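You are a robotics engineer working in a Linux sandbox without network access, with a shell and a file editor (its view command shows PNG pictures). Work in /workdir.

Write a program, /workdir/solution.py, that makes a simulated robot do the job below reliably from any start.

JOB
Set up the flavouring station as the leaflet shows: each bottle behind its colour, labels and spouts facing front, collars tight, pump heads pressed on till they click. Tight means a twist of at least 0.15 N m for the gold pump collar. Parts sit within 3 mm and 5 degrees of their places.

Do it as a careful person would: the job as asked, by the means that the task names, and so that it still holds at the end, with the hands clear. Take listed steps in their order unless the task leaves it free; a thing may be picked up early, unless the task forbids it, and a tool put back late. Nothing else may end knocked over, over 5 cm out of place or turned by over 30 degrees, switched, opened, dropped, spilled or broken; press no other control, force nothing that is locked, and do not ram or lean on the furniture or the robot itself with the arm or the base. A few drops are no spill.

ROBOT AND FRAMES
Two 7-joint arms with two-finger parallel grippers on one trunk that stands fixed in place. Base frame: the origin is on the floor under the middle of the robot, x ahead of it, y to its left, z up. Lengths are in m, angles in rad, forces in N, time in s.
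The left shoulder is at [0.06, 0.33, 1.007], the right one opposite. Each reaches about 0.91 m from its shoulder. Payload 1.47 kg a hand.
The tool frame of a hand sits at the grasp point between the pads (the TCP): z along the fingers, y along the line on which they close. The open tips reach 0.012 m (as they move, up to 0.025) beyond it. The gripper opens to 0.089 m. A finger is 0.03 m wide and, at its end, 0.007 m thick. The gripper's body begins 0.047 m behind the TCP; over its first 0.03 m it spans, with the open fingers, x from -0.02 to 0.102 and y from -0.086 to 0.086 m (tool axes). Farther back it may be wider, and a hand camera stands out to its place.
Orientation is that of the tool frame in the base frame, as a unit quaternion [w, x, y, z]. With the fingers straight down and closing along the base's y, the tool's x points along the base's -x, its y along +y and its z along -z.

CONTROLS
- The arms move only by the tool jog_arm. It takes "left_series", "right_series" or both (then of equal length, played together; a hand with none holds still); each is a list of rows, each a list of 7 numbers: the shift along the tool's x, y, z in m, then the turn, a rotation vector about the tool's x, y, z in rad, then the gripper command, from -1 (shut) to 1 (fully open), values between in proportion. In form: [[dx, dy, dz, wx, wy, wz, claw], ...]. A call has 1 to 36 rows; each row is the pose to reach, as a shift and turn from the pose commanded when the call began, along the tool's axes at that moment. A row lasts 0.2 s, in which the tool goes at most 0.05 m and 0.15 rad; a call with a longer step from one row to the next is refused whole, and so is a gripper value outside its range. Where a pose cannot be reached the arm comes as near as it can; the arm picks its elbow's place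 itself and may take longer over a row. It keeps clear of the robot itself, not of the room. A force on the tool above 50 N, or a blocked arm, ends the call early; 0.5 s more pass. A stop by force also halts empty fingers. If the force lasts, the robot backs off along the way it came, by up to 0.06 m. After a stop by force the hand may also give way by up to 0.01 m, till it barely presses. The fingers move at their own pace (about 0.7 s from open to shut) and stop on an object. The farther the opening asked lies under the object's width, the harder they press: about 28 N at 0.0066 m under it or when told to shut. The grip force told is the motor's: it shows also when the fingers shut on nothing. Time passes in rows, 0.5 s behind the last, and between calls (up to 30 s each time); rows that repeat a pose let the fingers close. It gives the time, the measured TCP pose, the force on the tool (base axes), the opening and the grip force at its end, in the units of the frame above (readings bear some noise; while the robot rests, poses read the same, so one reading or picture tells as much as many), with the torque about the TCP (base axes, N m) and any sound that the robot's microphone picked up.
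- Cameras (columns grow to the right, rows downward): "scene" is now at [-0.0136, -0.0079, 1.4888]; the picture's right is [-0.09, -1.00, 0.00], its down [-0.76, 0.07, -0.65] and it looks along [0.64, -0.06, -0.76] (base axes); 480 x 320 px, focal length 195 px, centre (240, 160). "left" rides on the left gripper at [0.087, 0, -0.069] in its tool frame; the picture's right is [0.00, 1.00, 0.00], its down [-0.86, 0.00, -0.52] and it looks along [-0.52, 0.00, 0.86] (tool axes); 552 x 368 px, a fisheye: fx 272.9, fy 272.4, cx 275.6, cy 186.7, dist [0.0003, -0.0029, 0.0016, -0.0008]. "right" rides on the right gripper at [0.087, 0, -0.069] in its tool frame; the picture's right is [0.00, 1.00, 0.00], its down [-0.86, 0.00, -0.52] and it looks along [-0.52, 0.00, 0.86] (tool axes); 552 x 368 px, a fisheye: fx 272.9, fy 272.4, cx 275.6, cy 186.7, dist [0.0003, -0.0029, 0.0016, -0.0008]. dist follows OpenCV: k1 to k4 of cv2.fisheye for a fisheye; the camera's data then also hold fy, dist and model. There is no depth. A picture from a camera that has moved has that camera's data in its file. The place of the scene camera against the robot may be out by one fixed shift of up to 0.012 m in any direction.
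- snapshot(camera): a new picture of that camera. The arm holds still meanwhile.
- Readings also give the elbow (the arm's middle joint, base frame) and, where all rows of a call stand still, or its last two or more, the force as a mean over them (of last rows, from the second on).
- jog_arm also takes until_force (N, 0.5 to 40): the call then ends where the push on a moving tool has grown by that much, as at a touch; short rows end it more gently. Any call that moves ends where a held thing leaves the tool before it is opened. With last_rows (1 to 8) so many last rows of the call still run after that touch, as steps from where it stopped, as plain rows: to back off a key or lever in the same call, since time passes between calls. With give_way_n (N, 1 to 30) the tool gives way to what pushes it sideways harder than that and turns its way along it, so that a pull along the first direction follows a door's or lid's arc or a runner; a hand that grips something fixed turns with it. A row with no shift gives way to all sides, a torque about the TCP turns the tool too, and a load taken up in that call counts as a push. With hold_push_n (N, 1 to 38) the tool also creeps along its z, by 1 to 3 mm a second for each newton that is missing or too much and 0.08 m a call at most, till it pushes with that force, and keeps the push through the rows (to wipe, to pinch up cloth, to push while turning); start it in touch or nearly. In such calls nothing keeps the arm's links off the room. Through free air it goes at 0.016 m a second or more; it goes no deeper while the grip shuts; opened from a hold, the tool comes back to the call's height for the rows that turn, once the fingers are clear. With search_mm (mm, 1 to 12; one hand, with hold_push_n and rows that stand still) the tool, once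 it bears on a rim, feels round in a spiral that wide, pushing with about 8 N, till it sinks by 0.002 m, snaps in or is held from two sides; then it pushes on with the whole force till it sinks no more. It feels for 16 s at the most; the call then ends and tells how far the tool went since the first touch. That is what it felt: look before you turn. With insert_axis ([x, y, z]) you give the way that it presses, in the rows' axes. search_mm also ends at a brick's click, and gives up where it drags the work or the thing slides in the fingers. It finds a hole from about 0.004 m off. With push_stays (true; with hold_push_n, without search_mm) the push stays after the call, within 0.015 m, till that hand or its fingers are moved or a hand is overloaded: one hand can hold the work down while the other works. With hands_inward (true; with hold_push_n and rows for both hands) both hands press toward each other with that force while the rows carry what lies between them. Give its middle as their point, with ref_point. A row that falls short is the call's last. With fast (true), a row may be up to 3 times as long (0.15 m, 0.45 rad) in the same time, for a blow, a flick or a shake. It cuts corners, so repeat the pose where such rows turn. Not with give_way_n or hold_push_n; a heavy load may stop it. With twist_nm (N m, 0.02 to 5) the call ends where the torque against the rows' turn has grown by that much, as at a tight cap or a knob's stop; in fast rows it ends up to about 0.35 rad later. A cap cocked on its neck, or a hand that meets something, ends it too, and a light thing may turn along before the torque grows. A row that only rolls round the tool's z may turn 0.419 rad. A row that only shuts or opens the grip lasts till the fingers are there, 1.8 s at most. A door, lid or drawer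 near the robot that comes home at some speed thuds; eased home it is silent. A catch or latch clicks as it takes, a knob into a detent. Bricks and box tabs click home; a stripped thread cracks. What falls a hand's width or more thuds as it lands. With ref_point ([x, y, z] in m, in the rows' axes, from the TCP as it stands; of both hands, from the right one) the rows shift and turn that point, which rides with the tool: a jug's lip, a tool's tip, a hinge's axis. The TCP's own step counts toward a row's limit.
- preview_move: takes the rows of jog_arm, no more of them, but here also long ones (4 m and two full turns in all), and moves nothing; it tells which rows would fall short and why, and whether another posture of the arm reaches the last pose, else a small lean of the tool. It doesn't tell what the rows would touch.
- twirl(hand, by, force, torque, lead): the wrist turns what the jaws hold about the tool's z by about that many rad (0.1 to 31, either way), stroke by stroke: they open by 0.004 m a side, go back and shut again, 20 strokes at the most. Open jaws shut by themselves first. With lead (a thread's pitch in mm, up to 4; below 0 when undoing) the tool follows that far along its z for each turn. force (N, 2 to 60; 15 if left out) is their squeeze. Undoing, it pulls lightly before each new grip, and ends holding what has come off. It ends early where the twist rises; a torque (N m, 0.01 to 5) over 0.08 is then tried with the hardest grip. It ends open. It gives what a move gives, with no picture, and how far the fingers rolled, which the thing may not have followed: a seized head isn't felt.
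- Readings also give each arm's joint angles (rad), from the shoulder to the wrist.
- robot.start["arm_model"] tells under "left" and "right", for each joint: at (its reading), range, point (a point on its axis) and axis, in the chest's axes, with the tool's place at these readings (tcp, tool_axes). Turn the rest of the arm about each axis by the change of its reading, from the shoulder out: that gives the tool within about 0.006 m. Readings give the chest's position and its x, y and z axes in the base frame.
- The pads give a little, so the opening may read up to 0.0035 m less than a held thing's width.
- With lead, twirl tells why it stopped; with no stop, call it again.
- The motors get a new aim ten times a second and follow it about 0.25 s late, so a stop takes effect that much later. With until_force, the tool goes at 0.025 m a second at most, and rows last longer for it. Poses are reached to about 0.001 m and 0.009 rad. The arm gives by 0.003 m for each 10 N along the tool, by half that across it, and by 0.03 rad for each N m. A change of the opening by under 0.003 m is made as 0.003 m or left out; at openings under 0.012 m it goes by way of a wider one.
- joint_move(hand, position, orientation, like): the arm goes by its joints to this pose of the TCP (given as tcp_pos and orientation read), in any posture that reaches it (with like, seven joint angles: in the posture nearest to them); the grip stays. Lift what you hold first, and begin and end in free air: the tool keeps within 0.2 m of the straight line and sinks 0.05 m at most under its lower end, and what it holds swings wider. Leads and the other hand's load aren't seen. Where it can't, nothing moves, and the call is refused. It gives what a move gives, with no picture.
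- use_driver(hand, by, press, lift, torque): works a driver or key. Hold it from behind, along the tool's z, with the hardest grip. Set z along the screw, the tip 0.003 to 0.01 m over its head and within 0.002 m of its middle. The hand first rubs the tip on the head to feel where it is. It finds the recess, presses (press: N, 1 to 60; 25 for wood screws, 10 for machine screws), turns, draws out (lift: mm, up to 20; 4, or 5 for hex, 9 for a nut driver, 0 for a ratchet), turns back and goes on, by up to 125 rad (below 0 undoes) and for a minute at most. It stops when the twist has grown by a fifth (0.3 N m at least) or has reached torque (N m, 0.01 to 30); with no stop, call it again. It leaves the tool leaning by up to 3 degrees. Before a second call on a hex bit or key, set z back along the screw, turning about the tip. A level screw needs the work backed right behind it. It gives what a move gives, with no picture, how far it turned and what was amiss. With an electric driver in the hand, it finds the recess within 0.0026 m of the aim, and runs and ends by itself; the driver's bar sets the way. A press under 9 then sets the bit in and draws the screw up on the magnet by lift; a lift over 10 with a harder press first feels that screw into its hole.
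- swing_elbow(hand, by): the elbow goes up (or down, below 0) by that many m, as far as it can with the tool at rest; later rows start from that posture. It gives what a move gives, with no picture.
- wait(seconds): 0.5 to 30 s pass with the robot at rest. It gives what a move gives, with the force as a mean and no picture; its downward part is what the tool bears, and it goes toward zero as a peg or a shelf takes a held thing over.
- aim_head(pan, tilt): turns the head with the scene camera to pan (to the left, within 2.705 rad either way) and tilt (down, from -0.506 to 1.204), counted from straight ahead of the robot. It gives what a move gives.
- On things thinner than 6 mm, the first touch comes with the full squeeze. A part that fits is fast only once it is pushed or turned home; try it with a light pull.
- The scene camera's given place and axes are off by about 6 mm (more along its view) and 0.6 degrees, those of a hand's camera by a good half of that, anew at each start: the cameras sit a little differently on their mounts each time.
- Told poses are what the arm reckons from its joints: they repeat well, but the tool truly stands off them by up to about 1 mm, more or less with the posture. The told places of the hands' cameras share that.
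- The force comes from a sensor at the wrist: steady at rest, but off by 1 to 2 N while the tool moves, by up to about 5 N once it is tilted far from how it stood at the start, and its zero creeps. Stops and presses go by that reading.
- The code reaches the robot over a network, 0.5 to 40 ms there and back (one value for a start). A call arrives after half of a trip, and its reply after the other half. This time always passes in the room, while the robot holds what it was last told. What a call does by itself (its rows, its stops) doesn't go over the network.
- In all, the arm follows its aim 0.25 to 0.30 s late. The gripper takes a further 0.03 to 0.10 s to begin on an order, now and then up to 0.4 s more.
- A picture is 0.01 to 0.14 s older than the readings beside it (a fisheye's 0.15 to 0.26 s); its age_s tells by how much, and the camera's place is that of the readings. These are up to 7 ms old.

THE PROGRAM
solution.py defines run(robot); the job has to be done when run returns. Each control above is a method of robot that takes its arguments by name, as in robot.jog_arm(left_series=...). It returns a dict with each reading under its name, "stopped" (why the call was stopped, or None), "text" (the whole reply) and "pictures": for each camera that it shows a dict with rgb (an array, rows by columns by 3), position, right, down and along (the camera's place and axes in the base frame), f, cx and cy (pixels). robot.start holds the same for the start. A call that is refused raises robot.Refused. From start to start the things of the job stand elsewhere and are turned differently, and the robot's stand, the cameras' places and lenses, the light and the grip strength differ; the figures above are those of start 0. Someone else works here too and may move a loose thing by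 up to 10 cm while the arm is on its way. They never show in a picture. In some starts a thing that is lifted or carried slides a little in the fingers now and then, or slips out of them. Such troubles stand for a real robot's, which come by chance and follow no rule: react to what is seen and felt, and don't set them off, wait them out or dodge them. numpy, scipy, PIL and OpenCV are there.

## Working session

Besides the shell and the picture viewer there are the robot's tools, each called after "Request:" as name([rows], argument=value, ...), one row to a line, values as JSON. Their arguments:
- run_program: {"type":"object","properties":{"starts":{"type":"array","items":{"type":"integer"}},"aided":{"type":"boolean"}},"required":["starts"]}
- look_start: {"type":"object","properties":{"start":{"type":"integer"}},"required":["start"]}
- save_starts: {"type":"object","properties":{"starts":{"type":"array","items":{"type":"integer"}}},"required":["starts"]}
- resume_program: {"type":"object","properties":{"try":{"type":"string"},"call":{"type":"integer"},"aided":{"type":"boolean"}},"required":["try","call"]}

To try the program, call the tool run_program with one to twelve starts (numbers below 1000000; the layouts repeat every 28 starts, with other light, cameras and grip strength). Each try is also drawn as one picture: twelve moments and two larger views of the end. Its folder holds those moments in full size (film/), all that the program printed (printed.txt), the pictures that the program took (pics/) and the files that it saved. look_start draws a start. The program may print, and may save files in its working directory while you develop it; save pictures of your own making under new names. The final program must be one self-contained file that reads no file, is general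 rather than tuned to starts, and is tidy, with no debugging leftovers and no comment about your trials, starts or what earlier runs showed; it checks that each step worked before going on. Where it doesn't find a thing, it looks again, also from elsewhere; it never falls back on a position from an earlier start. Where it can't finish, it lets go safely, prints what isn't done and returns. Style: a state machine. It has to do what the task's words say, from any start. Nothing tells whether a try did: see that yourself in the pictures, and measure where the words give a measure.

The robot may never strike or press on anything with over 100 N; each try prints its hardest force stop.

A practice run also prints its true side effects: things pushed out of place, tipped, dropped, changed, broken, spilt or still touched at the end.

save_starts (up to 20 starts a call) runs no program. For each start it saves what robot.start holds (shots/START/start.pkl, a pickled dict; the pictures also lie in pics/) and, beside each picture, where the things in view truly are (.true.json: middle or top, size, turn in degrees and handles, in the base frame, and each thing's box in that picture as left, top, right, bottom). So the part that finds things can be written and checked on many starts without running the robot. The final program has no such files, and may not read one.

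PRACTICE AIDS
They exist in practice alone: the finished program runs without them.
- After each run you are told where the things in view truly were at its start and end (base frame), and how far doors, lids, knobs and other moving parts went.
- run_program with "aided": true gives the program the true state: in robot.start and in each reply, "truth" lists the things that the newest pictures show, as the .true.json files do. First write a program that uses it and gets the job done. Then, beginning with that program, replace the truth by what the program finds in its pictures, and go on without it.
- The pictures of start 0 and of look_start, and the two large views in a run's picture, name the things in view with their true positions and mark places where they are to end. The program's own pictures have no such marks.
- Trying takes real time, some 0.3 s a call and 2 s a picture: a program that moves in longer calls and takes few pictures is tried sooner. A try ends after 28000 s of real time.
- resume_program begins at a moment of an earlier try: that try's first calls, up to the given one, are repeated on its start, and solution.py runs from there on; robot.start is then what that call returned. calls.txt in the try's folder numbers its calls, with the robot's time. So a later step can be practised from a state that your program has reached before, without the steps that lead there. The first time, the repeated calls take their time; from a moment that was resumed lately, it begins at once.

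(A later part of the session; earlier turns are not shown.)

```bash
cd /workdir && cat a19.py && echo ------- && cat a20.py && echo ------- && cat a21.py && echo ------ && cat a22.py
```

```text
from dev import *
import sys
def triples(run):
    P=loadrun(run); A=[p for p in P if p['tag']=='check_spout']; return [A[i:i+3] for i in range(0,len(A)-2,3)]
def setup(T):
    st=pscene(T[0]); step=STEPS[T[0]['step']]; seat=st.seat(step); return st,seat,st.scene(*[q for q in st.loose if distance(q.frame,seat)<.012]),[pview(p) for p in T]
if __name__=='__main__':
    ims=[]
    for a in sys.argv[1:]:
        run,k=a.split(':'); st,seat,o,V=setup(triples('027_start'+run)[int(k)]); sh,F=st.recognise(V,HEAD,seat,3*MM,o); print(a,round(sh,2),round(heading(F)/DEG,1),(F-seat)[:3,3]*1e3)
        ims+=[crop(v,HEAD,F,o,400) for v in V]
    cv2.imwrite('v/a.png',grid(ims,3))
-------
from a19 import *
import re,time
CAP=HEAD_SHAPE[:2]
def costs(view,frame,half=3.3,r0=16,r1=45):
    yaws=np.arange(-180,180,.5)*DEG; along=np.arange(r0,r1,1.); across=np.linspace(-half,half,9)
    strip=np.array([[(-r,y,17.4-0.041*r) for r in along] for y in across])*MM
    to_cam=inverse(view.camera)@frame
    px=view.pixels(np.array([carry(to_cam@pose(axes=turn(z=a)),strip) for a in yaws]))
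    C=np.stack([view.sample(LOOK[l],px) for l in ('white','wood','green')],-1)
    cap=np.array([view.sample(LOOK[l],view.pixels(carry(to_cam,np.array([[0,0,.022]]))))[0] for l in ('white','wood','green')])
    med=np.median(C,axis=2,keepdims=True); un=np.abs(C-med).sum(-1).mean((1,2)); dark=np.median(np.abs(med-cap).sum(-1)[:,:,0],axis=1)
    hid=1-view.shows(px).mean((1,2))
    return yaws/DEG,un+100*hid,dark
def est(view,seat,o,**k):
    sh,F=fit([view],CAP,seat,(2,2,.3,.1,.1,.01),o,(5,4,3,2),20*MM*UP)
    y,un,dark=costs(view,F,**k); c=un+.5*dark; i=c.argmin(); near=np.abs((y-y[i]+180)%360-180)<6
    j=np.where(near,un,1e9).argmin(); far=np.abs((y-y[i]+180)%360-180)>15
    return sh,y[j]+heading(F)/DEG,c[i],c[far].min(),y[i]
if __name__=='__main__':
  for s in sys.argv[1:]:
    run='027_start'+s; old=[float(l.split()[1]) for l in open('runs/%s/log.txt'%run) if l.startswith('  spout')]; last=None; line=''
    for T,od in zip(triples(run),old):
        st,seat,o,V=setup(T); E=np.array([est(v,seat,o) for v in V])
        if T[0]['step']!=last: line+='\n%s %s:'%(s,STEPS[T[0]['step']][1][0]); last=T[0]['step']
        line+=' [%s r%.2f c%.2f]%s'%(' '.join('%.1f'%e for e in E[:,1]),(E[:,2]/E[:,3]).max(),E[:,0].min(),'%+.0f'%-od if abs(od)>3 else '')
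    print(line.strip(),flush=True)
-------
from a19 import *
CAP=HEAD_SHAPE[:2]
def curves(view,frame):
    yaws=np.arange(-180,180,.5)*DEG
    strip=np.array([[(-r,y,17.4-0.041*r) for r in np.arange(16,45)] for y in np.linspace(-3.3,3.3,9)])*MM
    to_cam=inverse(view.camera)@frame
    px=view.pixels(np.array([carry(to_cam@pose(axes=turn(z=a)),strip) for a in yaws]))
    C=np.stack([view.sample(LOOK[l],px) for l in ('white','wood','green')],-1)
    top=view.light(view.pixels(carry(to_cam,np.array([[0,0,.022]]))))[0]-20
    med=np.median(C,axis=2,keepdims=True); un=np.abs(C-med).sum(-1).mean((1,2))+100*(1-view.shows(px).mean((1,2)))
    light=np.maximum(np.percentile(C[...,0].mean(2),25,axis=1)-top,0); chroma=np.abs(C[...,1:]).sum(-1).mean((1,2))
    return yaws/DEG,un,light,chroma,top
out=[]
def one(tag,view,seat,o):
    sh,F=fit([view],CAP,seat,(2,2,.3,.1,.1,.01),o,(5,4,3,2),20*MM*UP); y,un,light,chroma,top=curves(view,F); out.append((tag,sh,y+heading(F)/DEG,un,light,chroma,top))
for run in sys.argv[2:]:
    P=loadrun(run)
    for i,p in enumerate(P):
        if p['tag']=='check_spout' or p['tag']=='verify' and p['part'][0]=='head':
            st=pscene(p); step=(HEAD,'blue') if run[:3]=='025' else STEPS[p['step']]; seat=st.seat(step); one('%s/%d'%(run[-3:],i),pview(p),seat,st.scene(*[q for q in st.loose if distance(q.frame,seat)<.012]))
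        elif p['step'] is None and p['tag']=='look_twice':
            st=pscene(p); c=min(POCKETS,key=lambda c:np.linalg.norm(st.seat((HEAD,c))[:3,3]-p['note'])); one('A%s/%d'%(run[-3:],i),pview(p),st.seat((HEAD,c)),st.scene((HEAD,c)))
pickle.dump(out,open(sys.argv[1],'wb'))
------
import pickle,numpy as np
D=pickle.load(open('/tmp/c1.pk','rb'))+pickle.load(open('/tmp/c2.pk','rb'))
for a,b in ((.5,0),(1,0),(.5,.5),(1,.5),(1,1),(.5,1),(2,1)):
    R={'V':[],'A':[]}
    for tag,sh,y,un,light,chroma,top in D:
        c=un+a*light+b*chroma; i=c.argmin(); far=np.abs((y-y[i]+180)%360-180)>15; near=np.abs((y-y[i]+180)%360-180)<5
        R['A' if tag[0]=='A' else 'V'].append((c[i]/c[far].min(),y[i],y[np.where(near,un,1e9).argmin()],tag,sh))
    for k,r in R.items():
        q=np.array([x[:3] for x in r]); print(a,b,k,len(r),'ratio 50/95/max',np.percentile(q[:,0],(50,95,100)).round(2),'far',[(x[3],round(x[1])) for x in r if abs(x[1])>35][:5],'diff to un',np.percentile(np.abs(q[:,1]-q[:,2]),(50,95,100)), 'min share %.2f'%min(x[4] for x in r))
```

```bash
cd /workdir && sed -n 255,500p src/p6_job.py
```

```text
        low, high = bounds(kind.solids, np.eye(4))
        views = self.look_twice(kind, point, 0.17 + 0.55 * (high - low).max())
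        share, frame = find_pose(views, kind, point, self.scene(), self.stand[2, 3])
        return share * self.on_table(carry(frame, kind.patch[2] * MM * UP)), frame

    def search_stand(self, view, centre):
        spread = (8, 8, 15 if self.layout is None else 0.5, 0.1, 0.1, 4)
        found = [fit([view], STAND, frame, spread, reaches=(8, 5, 3, 2))
                 for frame in search(view, STAND, centre, 0.2, (0,), 3)]
        return max(found, key=by_first, default=(0, None))

    def see_stand(self, view):
        """How sure it is that the stand is about where it was, and its pose in a picture."""
        return fit([view], STAND, self.stand, (2, 2, 0.5, 0.02, 0.02, 1), self.scene(STAND))

    def note_stand(self, frame):
        self.stand = pose(np.r_[frame[:2, 3], self.stand[2, 3]], turn(z=heading(frame)))

    def check_stand(self):
        """Looks at the stand from the front, and searches for it if it has been moved."""
        view = self.look_at(carry(self.stand, (-0.02, 0, 0.02)), 0.3)
        share, frame = self.see_stand(view)
        if share < 0.6:
            share, frame = self.search_stand(view, self.stand[:3, 3])
        if share > 0.7 and distance(frame, self.stand) > 2 * MM:
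            self.note_stand(frame)

    def see_target(self, view):
        """Finds the part's place on the thing that takes it, which has some play of its own."""
        kind, colour = self.step
        self.target = self.seat(self.step, fast=False)
        if kind in (GRATE, COLLAR, HEAD):
            host = (PAN, None) if kind is GRATE else (PUMP, colour)
            play, height = (0.4, 0) if kind is GRATE else (0.01, 0.13)
            spread, middle = (1, 1, 0.3, 0.1, 0.1, play), height * UP
            share, frame = fit([view], host[0].solids, self.seat(host), spread, self.scene(host), middle=middle)
            if share > 0.5:
                self.target = pose(np.r_[frame[:2, 3], self.target[2, 3]], turn(z=heading(frame)))

    # -- states

    def find_stand(self):
        for arm in self.arms:
            arm.go(shifted(arm.aim, max(1.1 - arm.aim[2, 3], 0) * UP))
            arm.hop(arm.home, arm.chain.posture(arm.home))
        for x, y, side in ((0.68, 0, 0), (0.68, 0, 1), (0.62, 0.25, 0), (0.62, -0.25, 1)):
            self.arm = arm = self.arms[side]
            centre = np.array([x, y, TABLE_GUESS])
            arm.glide(arm.facing(centre, 0.38))
            share, frame = self.search_stand(arm.view(), centre)
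            if share > 0.6:
                self.stand = pose(frame[:3, 3], turn(z=heading(frame)))
                return self.calibrate
            arm.glide(arm.home)
        raise Trouble("the stand is nowhere to be seen")

    def calibrate(self):
        """Finds how the cameras sit on the hands, from the fingers and from the stand seen from several sides."""
        shots = []
        for arm in sorted(self.arms, key=lambda arm: arm is not self.arm):
            self.take_arm(arm)
            pictures = []
            for aside in (-32, 0, 32):
                arm.glide(arm.facing(carry(self.stand, (-0.02, 0, 0.02)), 0.3, aside * DEG))
                pictures.append(arm.snapshot())
            arm.mount_error = np.eye(4)
            arm.mount_error = fit_fingers([arm.view(picture).with_fingers() for picture in pictures], arm.mount)
            shots += [(self.arms.index(arm), arm.view(picture)) for picture in pictures]
        sights = []
        for number, (side, view) in enumerate(shots):
            def seen(x, side=side, view=view):
                return inverse(view.camera @ screw(x[6 * side:6 * side + 6]))

            def stand(x, seen=seen, slot=16 + 3 * number):
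                return seen(x) @ shifted(self.stand @ screw([*x[12:15], 0, 0, x[15]]), x[slot:slot + 3])

            def hand(x, seen=seen, view=view):
                return seen(x) @ view.tool
            sights += [(view, STAND, stand, []), (view.with_fingers(), finger_shape(view.opening), hand, [])]
        spread = ([3 * MM] * 3 + [0.35 * DEG] * 3) * 2 + [10 * MM] * 3 + [2 * DEG] + [0.5 * MM] * 3 * len(shots)
        x, shares = refine(sights, spread, (10, 7, 5, 3, 2, 2))
        if min(shares[::2]) < 0.55:
            raise Trouble("the pictures of the stand do not agree")
        for side, arm in enumerate(self.arms):
            arm.mount_error = arm.mount_error @ screw(x[6 * side:6 * side + 6])
        self.layout = self.stand = self.stand @ screw([*x[12:15], 0, 0, x[15]])
        return self.take_stock

    def take_stock(self):
        """Looks over both trays, first on the side of the hand that is out already."""
        groups = (list(BOTTLES.values()), [COLLAR, HEAD], [PUMP])
        for kinds in sorted(groups, key=lambda kinds: -kinds[0].zone[1] * self.arm.side):
            self.survey(self.zone(kinds[0].zone), kinds)
        return self.choose

    def choose(self):
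        """Picks the part for the next step of the leaflet, looking for it first if need be."""
        self.part = None
        if self.step is None:
            return self.finish
        kind = self.step[0]
        if not self.waiting(kind):
            self.survey(self.zone(kind.zone), [kind])
        if not self.waiting(kind):
            raise Trouble(f"no {kind.name} stands ready")
        self.part = max(self.waiting(kind), key=self.rank)
        self.width, self.opening, self.home = kind.width, kind.opening, kind.home
        return self.push if self.part.mounted and kind is HEAD else self.locate

    def locate(self):
        """Chooses a grip and has a close look at the part from a little way off."""
        part, kind, seat = self.part, self.part.kind, self.seat(self.step)
        if not kind.yaws:
            part.frame = pose(part.frame[:3, 3])
        if part.mounted:
            arm, self.grip, self.stroke = choose_stroke(self.arms, seat, self.round_bottle())
        else:
            arm, self.grip, self.put = choose_grip(self.arms, kind, part.frame, seat, cloud(self.scene(part)))
        self.take_arm(arm)
        self.travel(lookout(arm, kind, part.frame, ahead(part.frame @ self.grip)))
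        arm.fingers(FULL_OPENING if kind is PAN else kind.opening * MM)
        radius = (4 if kind is PAN else 10) * MM
        share, frame = self.recognise([arm.view()], kind, part.frame, radius, self.scene(part))
        if share < (0.35 if part.mounted else 0.55):
            part.mounted = False
            raise Trouble(f"the {kind.name} is not where it was")
        turned = angle_between(part.frame, frame)
        if share > 0.55:
            part.frame = frame
        if turned > 15 * DEG:
            raise Trouble(f"the {kind.name} has been turned")
        return self.close_in

    def close_in(self):
        """Goes to just above the part and makes sure that it is still there."""
        arm, part, kind = self.arm, self.part, self.part.kind
        if kind is PAN:
            arm.fingers(kind.opening * MM)
        top = bounds(kind.solids, part.frame)[1][2] - pinch_point(kind, part.frame)[2]
        arm.glide(shifted(part.frame @ self.grip, (top + (32 if part.mounted else 12) * MM) * UP))
        view, others = arm.view(), self.scene(part)
        if in_sight(view, kind.solids, part.frame, others):
            spread, middle = (2, 2, 0.05, 0.1, 0.1, 1 if kind.yaws else 0.01), np.multiply(kind.pinch, MM) * UP
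            fits = [fit([view], solids, part.frame, spread, others, (6, 4, 3, 2), middle)
                    for solids in (kind.solids, kind.detail) if solids]
            if max(fits, key=by_first)[0] < max(kind.sure - 0.1 * self.balks, 0.35) and not part.mounted:
                raise Trouble(f"the {kind.name} has been moved")
            if fits[0][0] > 0.65 and kind is not GRATE:
                part.frame = fits[0][1]
        return self.grasp

    def grasp(self):
        arm, part, kind = self.arm, self.part, self.part.kind
        tool, part.touched = part.frame @ self.grip, True
        arm.go(shifted(tool, (arm.aim[2, 3] - tool[2, 3] - 4 * MM) * UP), within=MM)
        if arm.lower(arm.aim[2, 3] - tool[2, 3], 6, 4 * MM) and arm.tool[2, 3] > tool[2, 3] + 3 * MM:
            raise Trouble(f"the fingers met something on the way to the {kind.name}")
        if part.mounted:
            return self.tighten
        arm.fingers(SHUT)
        self.check_hold()
        between_pads = carry(inverse(arm.tool), pinch_point(kind, part.frame)) * (1, 0, 1)
        self.in_hand = pose(between_pads, self.put[:3, :3].T) @ pose(np.multiply(kind.pinch, -MM))
        self.refuge = tool if kind is PUMP else self.bench @ inverse(self.in_hand)
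        self.lift(kind.lift)
        return self.bring

    def lift(self, way):
        self.arm.go(shifted(self.arm.aim, 8 * MM * UP), shifted(self.arm.aim, np.multiply(way, MM)), pace=0.015)
        self.check_hold()
        self.balks = 0

    def holds_well(self):
        return max(self.width - 4.5, 1) < self.arm.opening / MM < self.width + 3

    def check_hold(self):
        if not self.holds_well():
            raise Trouble(f"the fingers do not hold the {self.part.kind.name}")

    def over_seat(self, back, up):
        seat = self.seat(self.step, fast=False)
        return shifted(seat, self.stand[:3, :3] @ (-back * MM, 0, up * MM)) @ inverse(self.in_hand)

    def bring(self):
        """Carries the part to the stand, low over the table for as long as it can, and looks at its place."""
        arm, kind = self.arm, self.part.kind
        if kind in LANES:
            self.travel(self.over_seat(kind.seat[0] - LANES[kind], 60 - kind.seat[1]))
        self.travel(self.over_seat(kind.approach[0], kind.mouth + (20 if kind.corner else 24)))
        self.check_hold()
        view = arm.view()
        share, frame = self.see_stand(view)
        if share < 0.35 and not self.setbacks:
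            raise Trouble("the stand is not where it was")
        if share > 0.65 and kind.is_bottle:
            self.note_stand(frame)
        for back in kind.approach[1:]:
            arm.glide(self.over_seat(back, kind.mouth + 14))
            view = arm.view()
        self.see_target(view)
        return self.tuck if kind.corner else self.insert

    def hover(self, place):
        """Takes the held part to a pose near by, keeping to the higher of the two levels."""
        arm = self.arm
        goal = place @ inverse(self.in_hand)
        rise = goal[2, 3] - arm.aim[2, 3]
        arm.go(shifted(arm.aim, rise * UP) if rise > 0 else shifted(goal, -rise * UP), goal, pace=0.02, within=0.8 * MM)
        self.check_hold()

    def dip(self, forward, aside):
        """Dips a near corner of a flat part into its recess, some mm off the two walls, feels for these,
        and lays the part level along them. Tells whether it went in."""
        arm, kind = self.arm, self.part.kind
        side, half = np.sign(ahead(arm.aim)[1]) or 1, kind.mouth / 2
        corner, outward = np.array([-kind.corner[0], side * kind.corner[1], half]) * MM, side * self.target[:3, 1]
        steep, slanted = (half + np.array([5.5, 7])) / kind.corner / 2

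        def tool(forward, aside, depth, pitch, roll):
            shift = np.array([forward, -side * aside, kind.mouth - depth]) * MM
            dipped = pivot(corner, turn(y=-pitch) @ turn(x=-side * roll))
            return self.target @ pose(shift) @ dipped @ inverse(self.in_hand)

        def jams(*stage):
            return arm.feel([tool(*stage)], 7, MM) or arm.rest()[2] > idle[2] + 2
        self.hover(tool(forward, aside, -14, steep, slanted) @ self.in_hand)
        idle = arm.rest()
        way = not jams(forward, aside, half, steep, slanted) and arm.nudge(outward, 2 * aside + 2)
        if not way:
            return False
        for aside in aside - way + np.array([1, 1.7, 2.4]):
            if jams(forward, aside, half, steep, 0):
                return False
            if (idle - arm.force) @ outward < 1:
                break
        way = arm.nudge(-self.target[:3, 0], 2 * forward + 2)
        if not way or jams(forward - way + 0.3, aside, half, 0, 0):
            return False
        arm.feel([tool(forward - way + 0.8, aside + 0.2, depth, 0, 0) for depth in (half + 0.5, kind.mouth + 3)], 4, MM)
        return self.height() < self.home * MM

    def tuck(self):
        if self.dip(3.5, 5) or self.dip(5.5, 9):
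            return self.release
        raise Trouble(f"the {self.part.kind.name} does not go into its place")
```

```bash
cd /workdir && cat src/p4_arm.py && cat src/p2_shapes.py
```

```text
# ---------------------------------------------------------------- moving

FULL_OPENING = 0.0888
SHUT = 0.0
MOST_ROWS = 36
AWKWARD = np.array([0, 0, 2, 0, 2, 0, 0.5])    # how much each joint's turn from zero spoils a posture


class Trouble(Exception):
    """Something did not go as planned."""


def tool_axes(yaw, tilt):
    """Fingers leaning from straight down toward the yaw, with the camera above them."""
    return turn(z=yaw) @ turn(y=-tilt) @ np.diag([1.0, -1.0, -1.0])


def ahead(tool):
    """The level direction in which a tool leans."""
    return np.cross(UP, tool[:3, 1])


def tilt_of(tool):
    return np.arccos(-tool[2, 2])


def between(start, goal, shares):
    whole = Rotation.from_matrix(goal[:3, :3] @ start[:3, :3].T).as_rotvec()
    return [pose(start[:3, 3] + share * (goal[:3, 3] - start[:3, 3]), turn(*share * whole) @ start[:3, :3])
            for share in shares]


class Chain:
    """An arm's joints and links."""

    def __init__(self, model, chest):
        self.at, self.axes = np.array(model["at"]), unit(np.array(model["axis"]))
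        self.points, self.ranges = np.add(model["point"], chest), np.array(model["range"])
        self.end = pose(np.add(model["tcp"], chest), Rotation.from_matrix(np.transpose(model["tool_axes"])).as_matrix())

    def forward(self, joints):
        """The tool's pose, and how it moves with each joint."""
        frame, points, axes = np.eye(4), [], []
        for point, axis, angle in zip(self.points, self.axes, joints - self.at):
            points.append(carry(frame, point))
            axes.append(frame[:3, :3] @ axis)
            bend = turn(*axis * angle)
            frame = frame @ pose(point - bend @ point, bend)
        tool = frame @ self.end
        return tool, np.hstack([np.cross(axes, tool[:3, 3] - points), axes]).T

    def solve(self, goal, joints, wanted, weights):
        """From the joints given, the posture for a tool pose that is nearest to the wanted one."""
        for round_ in range(40):
            tool, slopes = self.forward(joints)
            miss = np.r_[goal[:3, 3] - tool[:3, 3], unscrew(goal @ inverse(tool))[3:]]
            scale = np.array([300, 300, 300, 100, 100, 100])
            rows = np.vstack([scale[:, None] * slopes, np.diag(weights), np.eye(7)])
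            step = np.linalg.lstsq(rows, np.r_[scale * miss, weights * (wanted - joints), np.zeros(7)], rcond=None)[0]
            joints = joints + step / max(np.abs(step).max() / 0.3, 1)
            if np.abs(step).max() < 0.002:
                break
        return joints

    def bearing(self, tool):
        return np.arctan2(*(tool[:3, 3] - self.points[0])[1::-1])

    def squared(self, tool):
        """The pose turned about the upright till the tool leans straight away from the shoulder."""
        return pose(tool[:3, 3], tool_axes(self.bearing(tool), tilt_of(tool)))

    def posture(self, goal):
        """The joint angles for a tool pose that keep the elbow up and the wrist straight."""
        joints = np.array([self.bearing(goal) * self.axes[0, 2], 0.4, 0, 1.9, 0, 0.3, 0])
        for stop in between(self.squared(goal), goal, (0, 0.25, 0.6, 1)):
            joints = self.solve(stop, joints, np.zeros(7), AWKWARD)
        return joints

    def agility(self, joints):
        """Near zero in those postures in which the joints have to race to move the tool."""
        slopes = self.forward(joints)[1]
        return np.linalg.svd(np.vstack([4 * slopes[:3], slopes[3:]]), compute_uv=False)[-1]

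    def leeway(self, joints):
        """The least angle that a joint has left to turn."""
        return min((joints - self.ranges[:, 0]).min(), (self.ranges[:, 1] - joints).min())

    def hops(self, start, goal, splits=4):
        """Postures on the way to another, so close together that the tool keeps to the straight line.
        None if there are no such."""
        shares = (0.5, 0.25, 0.75)
        wanted = between(self.forward(start)[0], self.forward(goal)[0], shares)
        strays = [unscrew(inverse(frame) @ self.forward(start + share * (goal - start))[0])
                  for frame, share in zip(wanted, shares)]
        if np.linalg.norm(np.multiply(strays, [1, 1, 1, 0.1, 0.1, 0.05]), axis=1).max() < 9 * MM:
            return [goal]
        if splits == 0:
            return None
        middle = (start + goal) / 2
        middle = self.solve(wanted[0], middle, middle, np.ones(7))
        first = self.hops(start, middle, splits - 1)
        second = first and self.hops(middle, goal, splits - 1)
        return second and first + second

    def way(self, start, goal):
        """Postures that take the tool straight to a pose, or None.
        If need be, the tool leans straight away from the shoulder meanwhile."""
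        for stops in ([], [self.squared(self.forward(start)[0]), self.squared(goal)]):
            postures = [start] + [self.posture(stop) for stop in stops + [goal]]
            legs = [self.hops(a, b) for a, b in zip(postures, postures[1:])]
            if all(legs):
                return sum(legs, [])
        return None


class Arm:
    def __init__(self, robot, name):
        self.robot, self.name = robot, name
        self.side = 1 if name == "left" else -1
        self.chain = Chain(robot.start["arm_model"][name], robot.start["chest position"])
        self.shoulder = self.chain.points[0]
        self.home = pose([0.42, self.side * 0.38, 1.08], tool_axes(0, 25 * DEG))
        self.read(robot.start)
        self.aim, self.asked = self.tool, FULL_OPENING
        self.mounts_told = []
        self.mount_error = np.eye(4)
        self.handicap = 0        # grows with each setback in a step, so that the other arm gets its turn
        self.note_mount(robot.start["pictures"][name])

    def read(self, reply):
        w, x, y, z = reply[f"{self.name}_orientation"]
        self.tool = pose(reply[f"{self.name}_tcp_pos"], Rotation.from_quat([x, y, z, w]).as_matrix())
        self.opening = reply[f"{self.name}_opening"]
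        self.force = np.array(reply[f"{self.name}_wrist_force"])
        self.torque = np.array(reply[f"{self.name}_ft_torque"])
        self.joints = np.array(reply[f"{self.name}_joint angles"])
        self.clicked = any(sound in str(reply.get("heard")) for sound in ("snap", "click"))

    def note_mount(self, picture):
        self.mounts_told.append(unscrew(inverse(self.tool) @ camera_pose(picture)))
        self.mount_told = screw(np.median(self.mounts_told, axis=0))

    @property
    def mount(self):
        return self.mount_told @ self.mount_error

    def snapshot(self):
        """Rests a moment first, as a picture is older than the pose told with it."""
        self.play([self.aim])
        picture = self.robot.snapshot(camera=self.name)["pictures"][self.name]
        self.note_mount(picture)
        return picture

    def view(self, picture=None):
        return View(picture or self.snapshot(), self.mount_told, self.mount, round(self.opening, 4))

    def facing(self, target, away, aside=0.0):
        """The tool pose from which the camera looks at a point; the farther the point, the more the tool leans."""
        tilt = np.interp(np.linalg.norm((target - self.shoulder)[:2]), (0.42, 0.6, 0.8), (20, 33, 46)) * DEG
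        axes = tool_axes(self.chain.bearing(pose(target)) + aside, tilt)
        return pose(target - axes @ carry(self.mount, [0, 0, away]), axes)

    def slack(self, tool):
        """How much reach is left at a pose."""
        wrist = tool[:3, 3] - 0.2468 * tool[:3, 2] - self.shoulder
        along = wrist @ tool[:3, 2]
        across = np.sqrt(max(wrist @ wrist - along ** 2, 0))
        return min(0.649 - np.hypot(along, across - 0.076), np.linalg.norm(wrist) - 0.26)

    def drawn_in(self, tool):
        """The pose, moved as far toward the shoulder as it takes to be within reach."""
        inward = unit((self.shoulder - tool[:3, 3]) * (1, 1, 0))
        options = (shifted(tool, way * MM * inward) for way in range(0, 120, 5))
        return next((option for option in options if self.slack(option) > 5 * MM), tool)

    def play(self, frames, openings=None, **options):
        """Runs rows of tool poses and openings; gives the reason if they were cut short."""
        openings = openings or [self.asked] * len(frames)
        for first in range(0, len(frames), MOST_ROWS):
            chunk = list(zip(frames, openings))[first:first + MOST_ROWS]
            rows = [[*map(float, unscrew(inverse(self.aim) @ frame)), min(2 * opening / FULL_OPENING - 1, 1)]
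                    for frame, opening in chunk]
            reply = self.robot.jog_arm(**{f"{self.name}_series": rows}, **options)
            self.read(reply)
            self.aim, self.asked = chunk[-1]
            if reply["stopped"] or not options and distance(self.aim, self.tool) > 15 * MM:
                self.aim = self.tool
            if reply["stopped"]:
                return reply["stopped"]
        return None

    def path(self, goals, pace):
        frames, start = [], self.aim
        for goal in goals:
            move = unscrew(inverse(start) @ goal)
            count = int(1.3 * max(np.linalg.norm(move[:3]) / pace, np.linalg.norm(move[3:]) / 0.14)) + 1
            even = np.arange(1, count + 1) / count
            frames += between(start, goal, even - 0.3 * np.sin(2 * np.pi * even) / (2 * np.pi)) + [goal]
            start = goal
        return frames

    def miss(self, goal):
        """How far, and by what angle, the tool is from a pose."""
        return np.linalg.norm(unscrew(inverse(goal) @ self.tool).reshape(2, 3), axis=1)

    def go(self, *goals, opening=None, pace=0.03, within=3 * MM):
        """Moves a short way through free air by way of the goals, and corrects its aim by the readings."""
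        frames = self.path(goals, pace) + [goals[-1]]
        for _ in range(3):
            stop = self.play(frames, [self.asked if opening is None else opening] * len(frames))
            if stop:
                raise Trouble(f"the {self.name} hand was stopped: {stop}")
            way, angle = self.miss(goals[-1])
            self.aim = between(self.aim, self.tool, [0.5 if way < 2.5 * MM else 1])[0]
            if way < within and angle < 6 * within:
                return
            frames = self.path(goals[-1:], pace)
        if way > 3 * MM or angle > 2 * DEG:
            raise Trouble(f"the {self.name} hand does not reach its goal")

    def feel(self, goals, force, step):
        """Moves by way of the goals till it meets something; tells whether it did."""
        frames = []
        for start, goal in zip([self.aim, *goals], goals):
            way, angle = np.linalg.norm(unscrew(inverse(start) @ goal).reshape(2, 3), axis=1)
            count = int(max(way, 0.1 * angle) / step) + 1
            frames += between(start, goal, np.arange(1, count + 1) / count)
        return self.play(frames, until_force=force) is not None

    def lower(self, by, force, step):
        return self.feel([shifted(self.aim, -by * UP)], force, step)

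    def bear_down(self, steps):
        """Presses down harder step by step, steering against the sideways push that would cock a push fit.
        Tells whether there was a click."""
        spot, idle = self.tool[:3, 3], self.force
        for _ in range(steps):
            if not self.clicked:
                aside = (spot - self.tool[:3, 3] + (self.force - idle) * MM) * (1, 1, 0)
                self.feel([shifted(self.aim, aside - 6.3 * MM * UP)], 30, MM)
        return self.clicked

    def ease(self):
        """Takes the pressure off what the tool has been pressed down on."""
        self.play(self.path([pose(self.tool[:3, 3], self.aim[:3, :3])], 0.01))

    def rest(self):
        """The force on the tool as it stands still."""
        self.play([self.aim] * 3)
        return self.force

    def nudge(self, direction, most, force=1.3):
        """Shifts the tool in tiny steps, resting after each, till it bears lightly on something.
        Gives how many mm it went, or None if it met nothing."""
        start, idle = self.aim, self.rest()
        for way in np.arange(0.7, most, 0.7):
            self.play([shifted(start, way * MM * direction)] * 4)
            if (idle - self.force) @ direction > force:
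                return way
        return None

    def fingers(self, opening):
        self.play([self.aim] * 2, [opening] * 2)

    def hop(self, goal, joints):
        x, y, z, w = map(float, Rotation.from_matrix(goal[:3, :3]).as_quat())
        reply = self.robot.joint_move(hand=self.name, position=goal[:3, 3].tolist(), orientation=[w, x, y, z],
                                      like=joints.tolist())
        self.read(reply)
        self.aim = self.tool if reply["stopped"] else goal
        if reply["stopped"]:
            raise Trouble(f"the {self.name} hand was stopped: {reply['stopped']}")

    def glide(self, *goals):
        """Moves a long way through free air by way of the goals, in postures of its own choice."""
        for goal in goals:
            postures = self.chain.way(self.joints, goal)
            try:
                for joints in postures or []:
                    self.hop(goal if joints is postures[-1] else self.chain.forward(joints)[0], joints)
            except self.robot.Refused:
                postures = None
            if not postures:
                self.go(goal)


# Every thing has its origin under its middle, z up and, once it is in its place, x pointing away from the robot.
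POCKETS = {"blue": -99, "red": -33, "green": 33, "orange": 99}

STAND = [box((-72, 72), (-138, 138), (0, 19), "wood"), box((2.3, 71.7), (-138, 138), (19, 46), "wood")]
STAND += [box((2.1, 10.9), (y - 17, y + 17), (31, 46.2), colour) for colour, y in POCKETS.items()]


def bottle_shape(colour, glass=None):
    return [slab(48.2, 48.2, 7.7, (45, 88.8), colour), box((-24.3, 0), (-15.2, 15.2), (53.3, 79.9), "white"),
            slab(46, 46, 7.7, (0, 45), glass), slab(46, 46, 7.7, (88.8, 94), glass),
            lathe([(46, 94), (27, 105)], glass), rod(26, 105, 124, glass)]


PAN_SHAPE = [box((-25.9, 25.9), (-124.9, 124.9), (0, 16), "black")]
HOLLOW_PAN = [box((-25.9, 25.9), (-124.9, 124.9), (0, 3), "black")]
HOLLOW_PAN += [box((23 * side, 25.9 * side), (-124.9, 124.9), (0, 16), "black") for side in (-1, 1)]
HOLLOW_PAN += [box((-25.9, 25.9), (122 * side, 124.9 * side), (0, 16), "black") for side in (-1, 1)]
GRATE_SHAPE = [box((-22.2, 22.2), (-121.5, 121.5), (4, 10.5), "shiny"), rod(13, 10.5, 25, "shiny")]
GRATE_SHAPE += [box((-19.3, 19.3), (8 * k + 1.8, 8 * k + 6.2), (9, 10.55), "black") for k in range(-15, 15)]
PLAIN_GRATE = [box((-22, 22), (-121, 121), (4, 10.5), "ribbed")]
COLLAR_SHAPE = [lathe([(35.5, 0), (35.5, 19), (31, 21)], "gold"), rod(16.2, 20, 21.1)]
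HOLLOW_COLLAR = [lathe([(35.5, 19), (31, 21)], "gold"), rod(16.2, 18.9, 21.1)]
HOLLOW_COLLAR += [Solid([turn(z=(first + more) * DEG) @ (radius, 0, z) for more in (0, 15, 30) for radius in (15, 17.8)
                         for z in (0, 19)], "gold") for first in range(0, 360, 30)]
PUMP_SHAPE = [rod(26.7, 113.2, 115.8, "white"), rod(15.7, 115.8, 130, "black"), rod(12.8, 130, 140.6, "black"),
              rod(6.6, 140.6, 150, "black"), rod(17, 72, 113), box((-2.5, 2.5), (-2.5, 2.5), (0, 72))]
WHOLE_PUMP = PUMP_SHAPE[:4] + [rod(19, 106, 113.2, "white"), lathe([(7, 75), (16.2, 81), (16.2, 106)], "white"),
                               lathe([(5, 0), (5, 75)], "white", 12)]
HEAD_SHAPE = [rod(23.4, 0, 20, "black"), rod(25.5, 20, 22, "black"), rod(7, -0.1, 1, "pit"),
              pipe(6.6, (0, 0, 17.4), (-46.5, 0, 15.5), "black"), pipe(6, (-45, 0, 15.5), (-52.5, 0, 6.5), "black")]


def diameters(height, width):
    return [[turn(z=angle * DEG) @ (side * width / 2, 0, height) for side in (-1, 1)] for angle in range(0, 180, 15)]


# The pairs of points on which the pads can close, however a part lies.
PAN_CLASPS = [((side * 23, 0, 14), (side * 26, 0, 14)) for side in (-1, 1)]
GRATE_CLASPS = diameters(19, 14)
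BOTTLE_CLASPS = [clasp for height in (78, 56, 34) for clasp in diameters(height, 48)[::6]]
PUMP_CLASPS = diameters(124, 16) + diameters(92, 17)
COLLAR_CLASPS = diameters(11, 35.5) + [((0, 0, 0), (0, 0, 21))]
HEAD_CLASPS = [((0, -12, 11), (0, 12, 11)), ((0, 0, 0), (0, 0, 22)), ((12, 0, 9), (-55, 0, 9))]


@dataclass(eq=False)
class Kind:
    """What is known of a kind of part. Lengths are in mm, angles in degrees."""
    name: str
    solids: list
    clasps: list
    patch: tuple              # the look, radius and height of the piece that shows it from afar, however it lies
    width: float              # between the pads
    opening: float            # of the fingers as they come and go
    pinch: tuple              # where the pads' lowest corner goes
    yaws: tuple               # of the hand against the part; none for a round part
    seat: tuple               # x and z of its place on the stand
    mouth: float              # how far above its place it can first catch on something
    home: float               # how far above its place it may seem to stop, as it can slide in the fingers
    approach: tuple           # how far before its place the hand stops to look
    standoff: tuple           # how far back and up from the grasp, and at what tilt, the hand looks at it
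    zone: tuple               # where, from the stand, it is looked for first
    sure: float = 0.5         # the share of its edges that a close look must find
    found: float = 0.74       # and a look at it when it has strayed
    leans: tuple = (0,)       # by which the hand may lean toward the robot as it takes the part
    lift: tuple = (0, 0, 25)  # the way out of its tray or rack
    rests: float = 4          # height of its foot over the table as it waits
    afar: list = None         # its shape for the first search
    detail: list = None       # and for telling which way up it lies
    corner: tuple = None      # of a flat part that goes into a recess

    @property
    def is_bottle(self):
        return self.patch[0] in POCKETS


PAN = Kind("drip pan", PAN_SHAPE, PAN_CLASPS, patch=("black", 26, 8),
           width=3, opening=18, pinch=(-24.5, 0, 8), yaws=(-90, 90), leans=(0, 8, 16), lift=(-15, 0, 25),
           seat=(-32.3, 12), mouth=7, home=1.8, approach=(75,), corner=(25.9, 124.9),
           standoff=(60, 130, 20), zone=(-110, -300), sure=0.78)
GRATE = Kind("grate", GRATE_SHAPE, GRATE_CLASPS, patch=("ribbed", 22, 8),
             width=14, opening=34, pinch=(0, 0, 13), yaws=tuple(range(-45, 46, 5)),
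             seat=(-32.3, 16), mouth=12, home=3, approach=(62,), corner=(22, 121),
             standoff=(50, 75, 20), zone=(-200, -270), rests=11, afar=PLAIN_GRATE)
BOTTLES = {colour: Kind(f"{colour} bottle", bottle_shape(colour), BOTTLE_CLASPS, patch=(colour, 26, 67),
                        width=48, opening=57, pinch=(0, 0, 76), yaws=(0,),
                        seat=(38, 12), mouth=34, home=28, approach=(60,),
                        standoff=(120, 65, 35), zone=(-60, 300), found=0.48, detail=bottle_shape(colour, "shiny"))
           for colour in POCKETS}
PUMP = Kind("pump", PUMP_SHAPE, PUMP_CLASPS, patch=("black", 10, 128),
            width=16, opening=40, pinch=(0, 0, 118.5), yaws=(), lift=(0, 0, 60),
            seat=(38, 24), mouth=112, home=24, approach=(60,),
            standoff=(45, 50, 25), zone=(-30, -300), found=0.56, detail=WHOLE_PUMP)
COLLAR = Kind("collar", COLLAR_SHAPE, COLLAR_CLASPS, patch=("gold", 17, 10),
              width=35, opening=48, pinch=(0, 0, 8.5), yaws=(),
              seat=(38, 131), mouth=43, home=19, approach=(100, 40),
              standoff=(45, 50, 20), zone=(-140, 300), detail=HOLLOW_COLLAR)
HEAD = Kind("head", HEAD_SHAPE, HEAD_CLASPS, patch=("black", 13, 11),
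            width=24, opening=38, pinch=(0, 0, 4), yaws=tuple(range(-15, 16, 5)),
            seat=(38, 171), mouth=3, home=19, approach=(100, 40),
            standoff=(60, 50, 20), zone=(-170, 300))

THREAD_ANGLE = 1080 * DEG
THREAD_LENGTH = 9 * MM
HEAD_TRAVEL = 6.5 * MM
HEAD_HEIGHT = 22 * MM


def finger_tip(opening):
    """How far the finger tips stand out beyond the TCP."""
    return np.sqrt(0.055 ** 2 - (opening / 2 - 0.0089) ** 2) - 0.03004


@lru_cache(None)
def finger_shape(opening):
    """The fingers and their links in the tool frame."""
    inner, tip = opening / 2 / MM, finger_tip(opening) / MM
    solids = []
    for side in (-1, 1):
        def piece(half, outline, look=None):
            return Solid([(x, side * (inner + y), tip + z) for x in (-half, half) for y, z in outline], look)
        solids += [piece(13.8, [(-0.2, -3.2), (1.8, -3.2), (1.8, -38.8), (-0.2, -38.8)], "black"),
                   piece(14.5, [(1.8, -2.1), (7.9, -2.1), (9.4, -40.8), (1.8, -40.8)], "black"),
                   piece(19, [(3, -41), (16, -40), (19, -48), (33, -57), (35, -66), (3, -66)])]
    return solids


HAND_BODY = [box((-20, 102), (-45, 45), (-80, -47)), box((-38, 38), (-55, 55), (-170, -75)),
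             box((-48, 48), (-48, 48), (-290, -170)), pipe(110, (-76, -60, -247), (-76, 60, -247))]


def hand_shape(opening):
    return finger_shape(opening) + HAND_BODY
```

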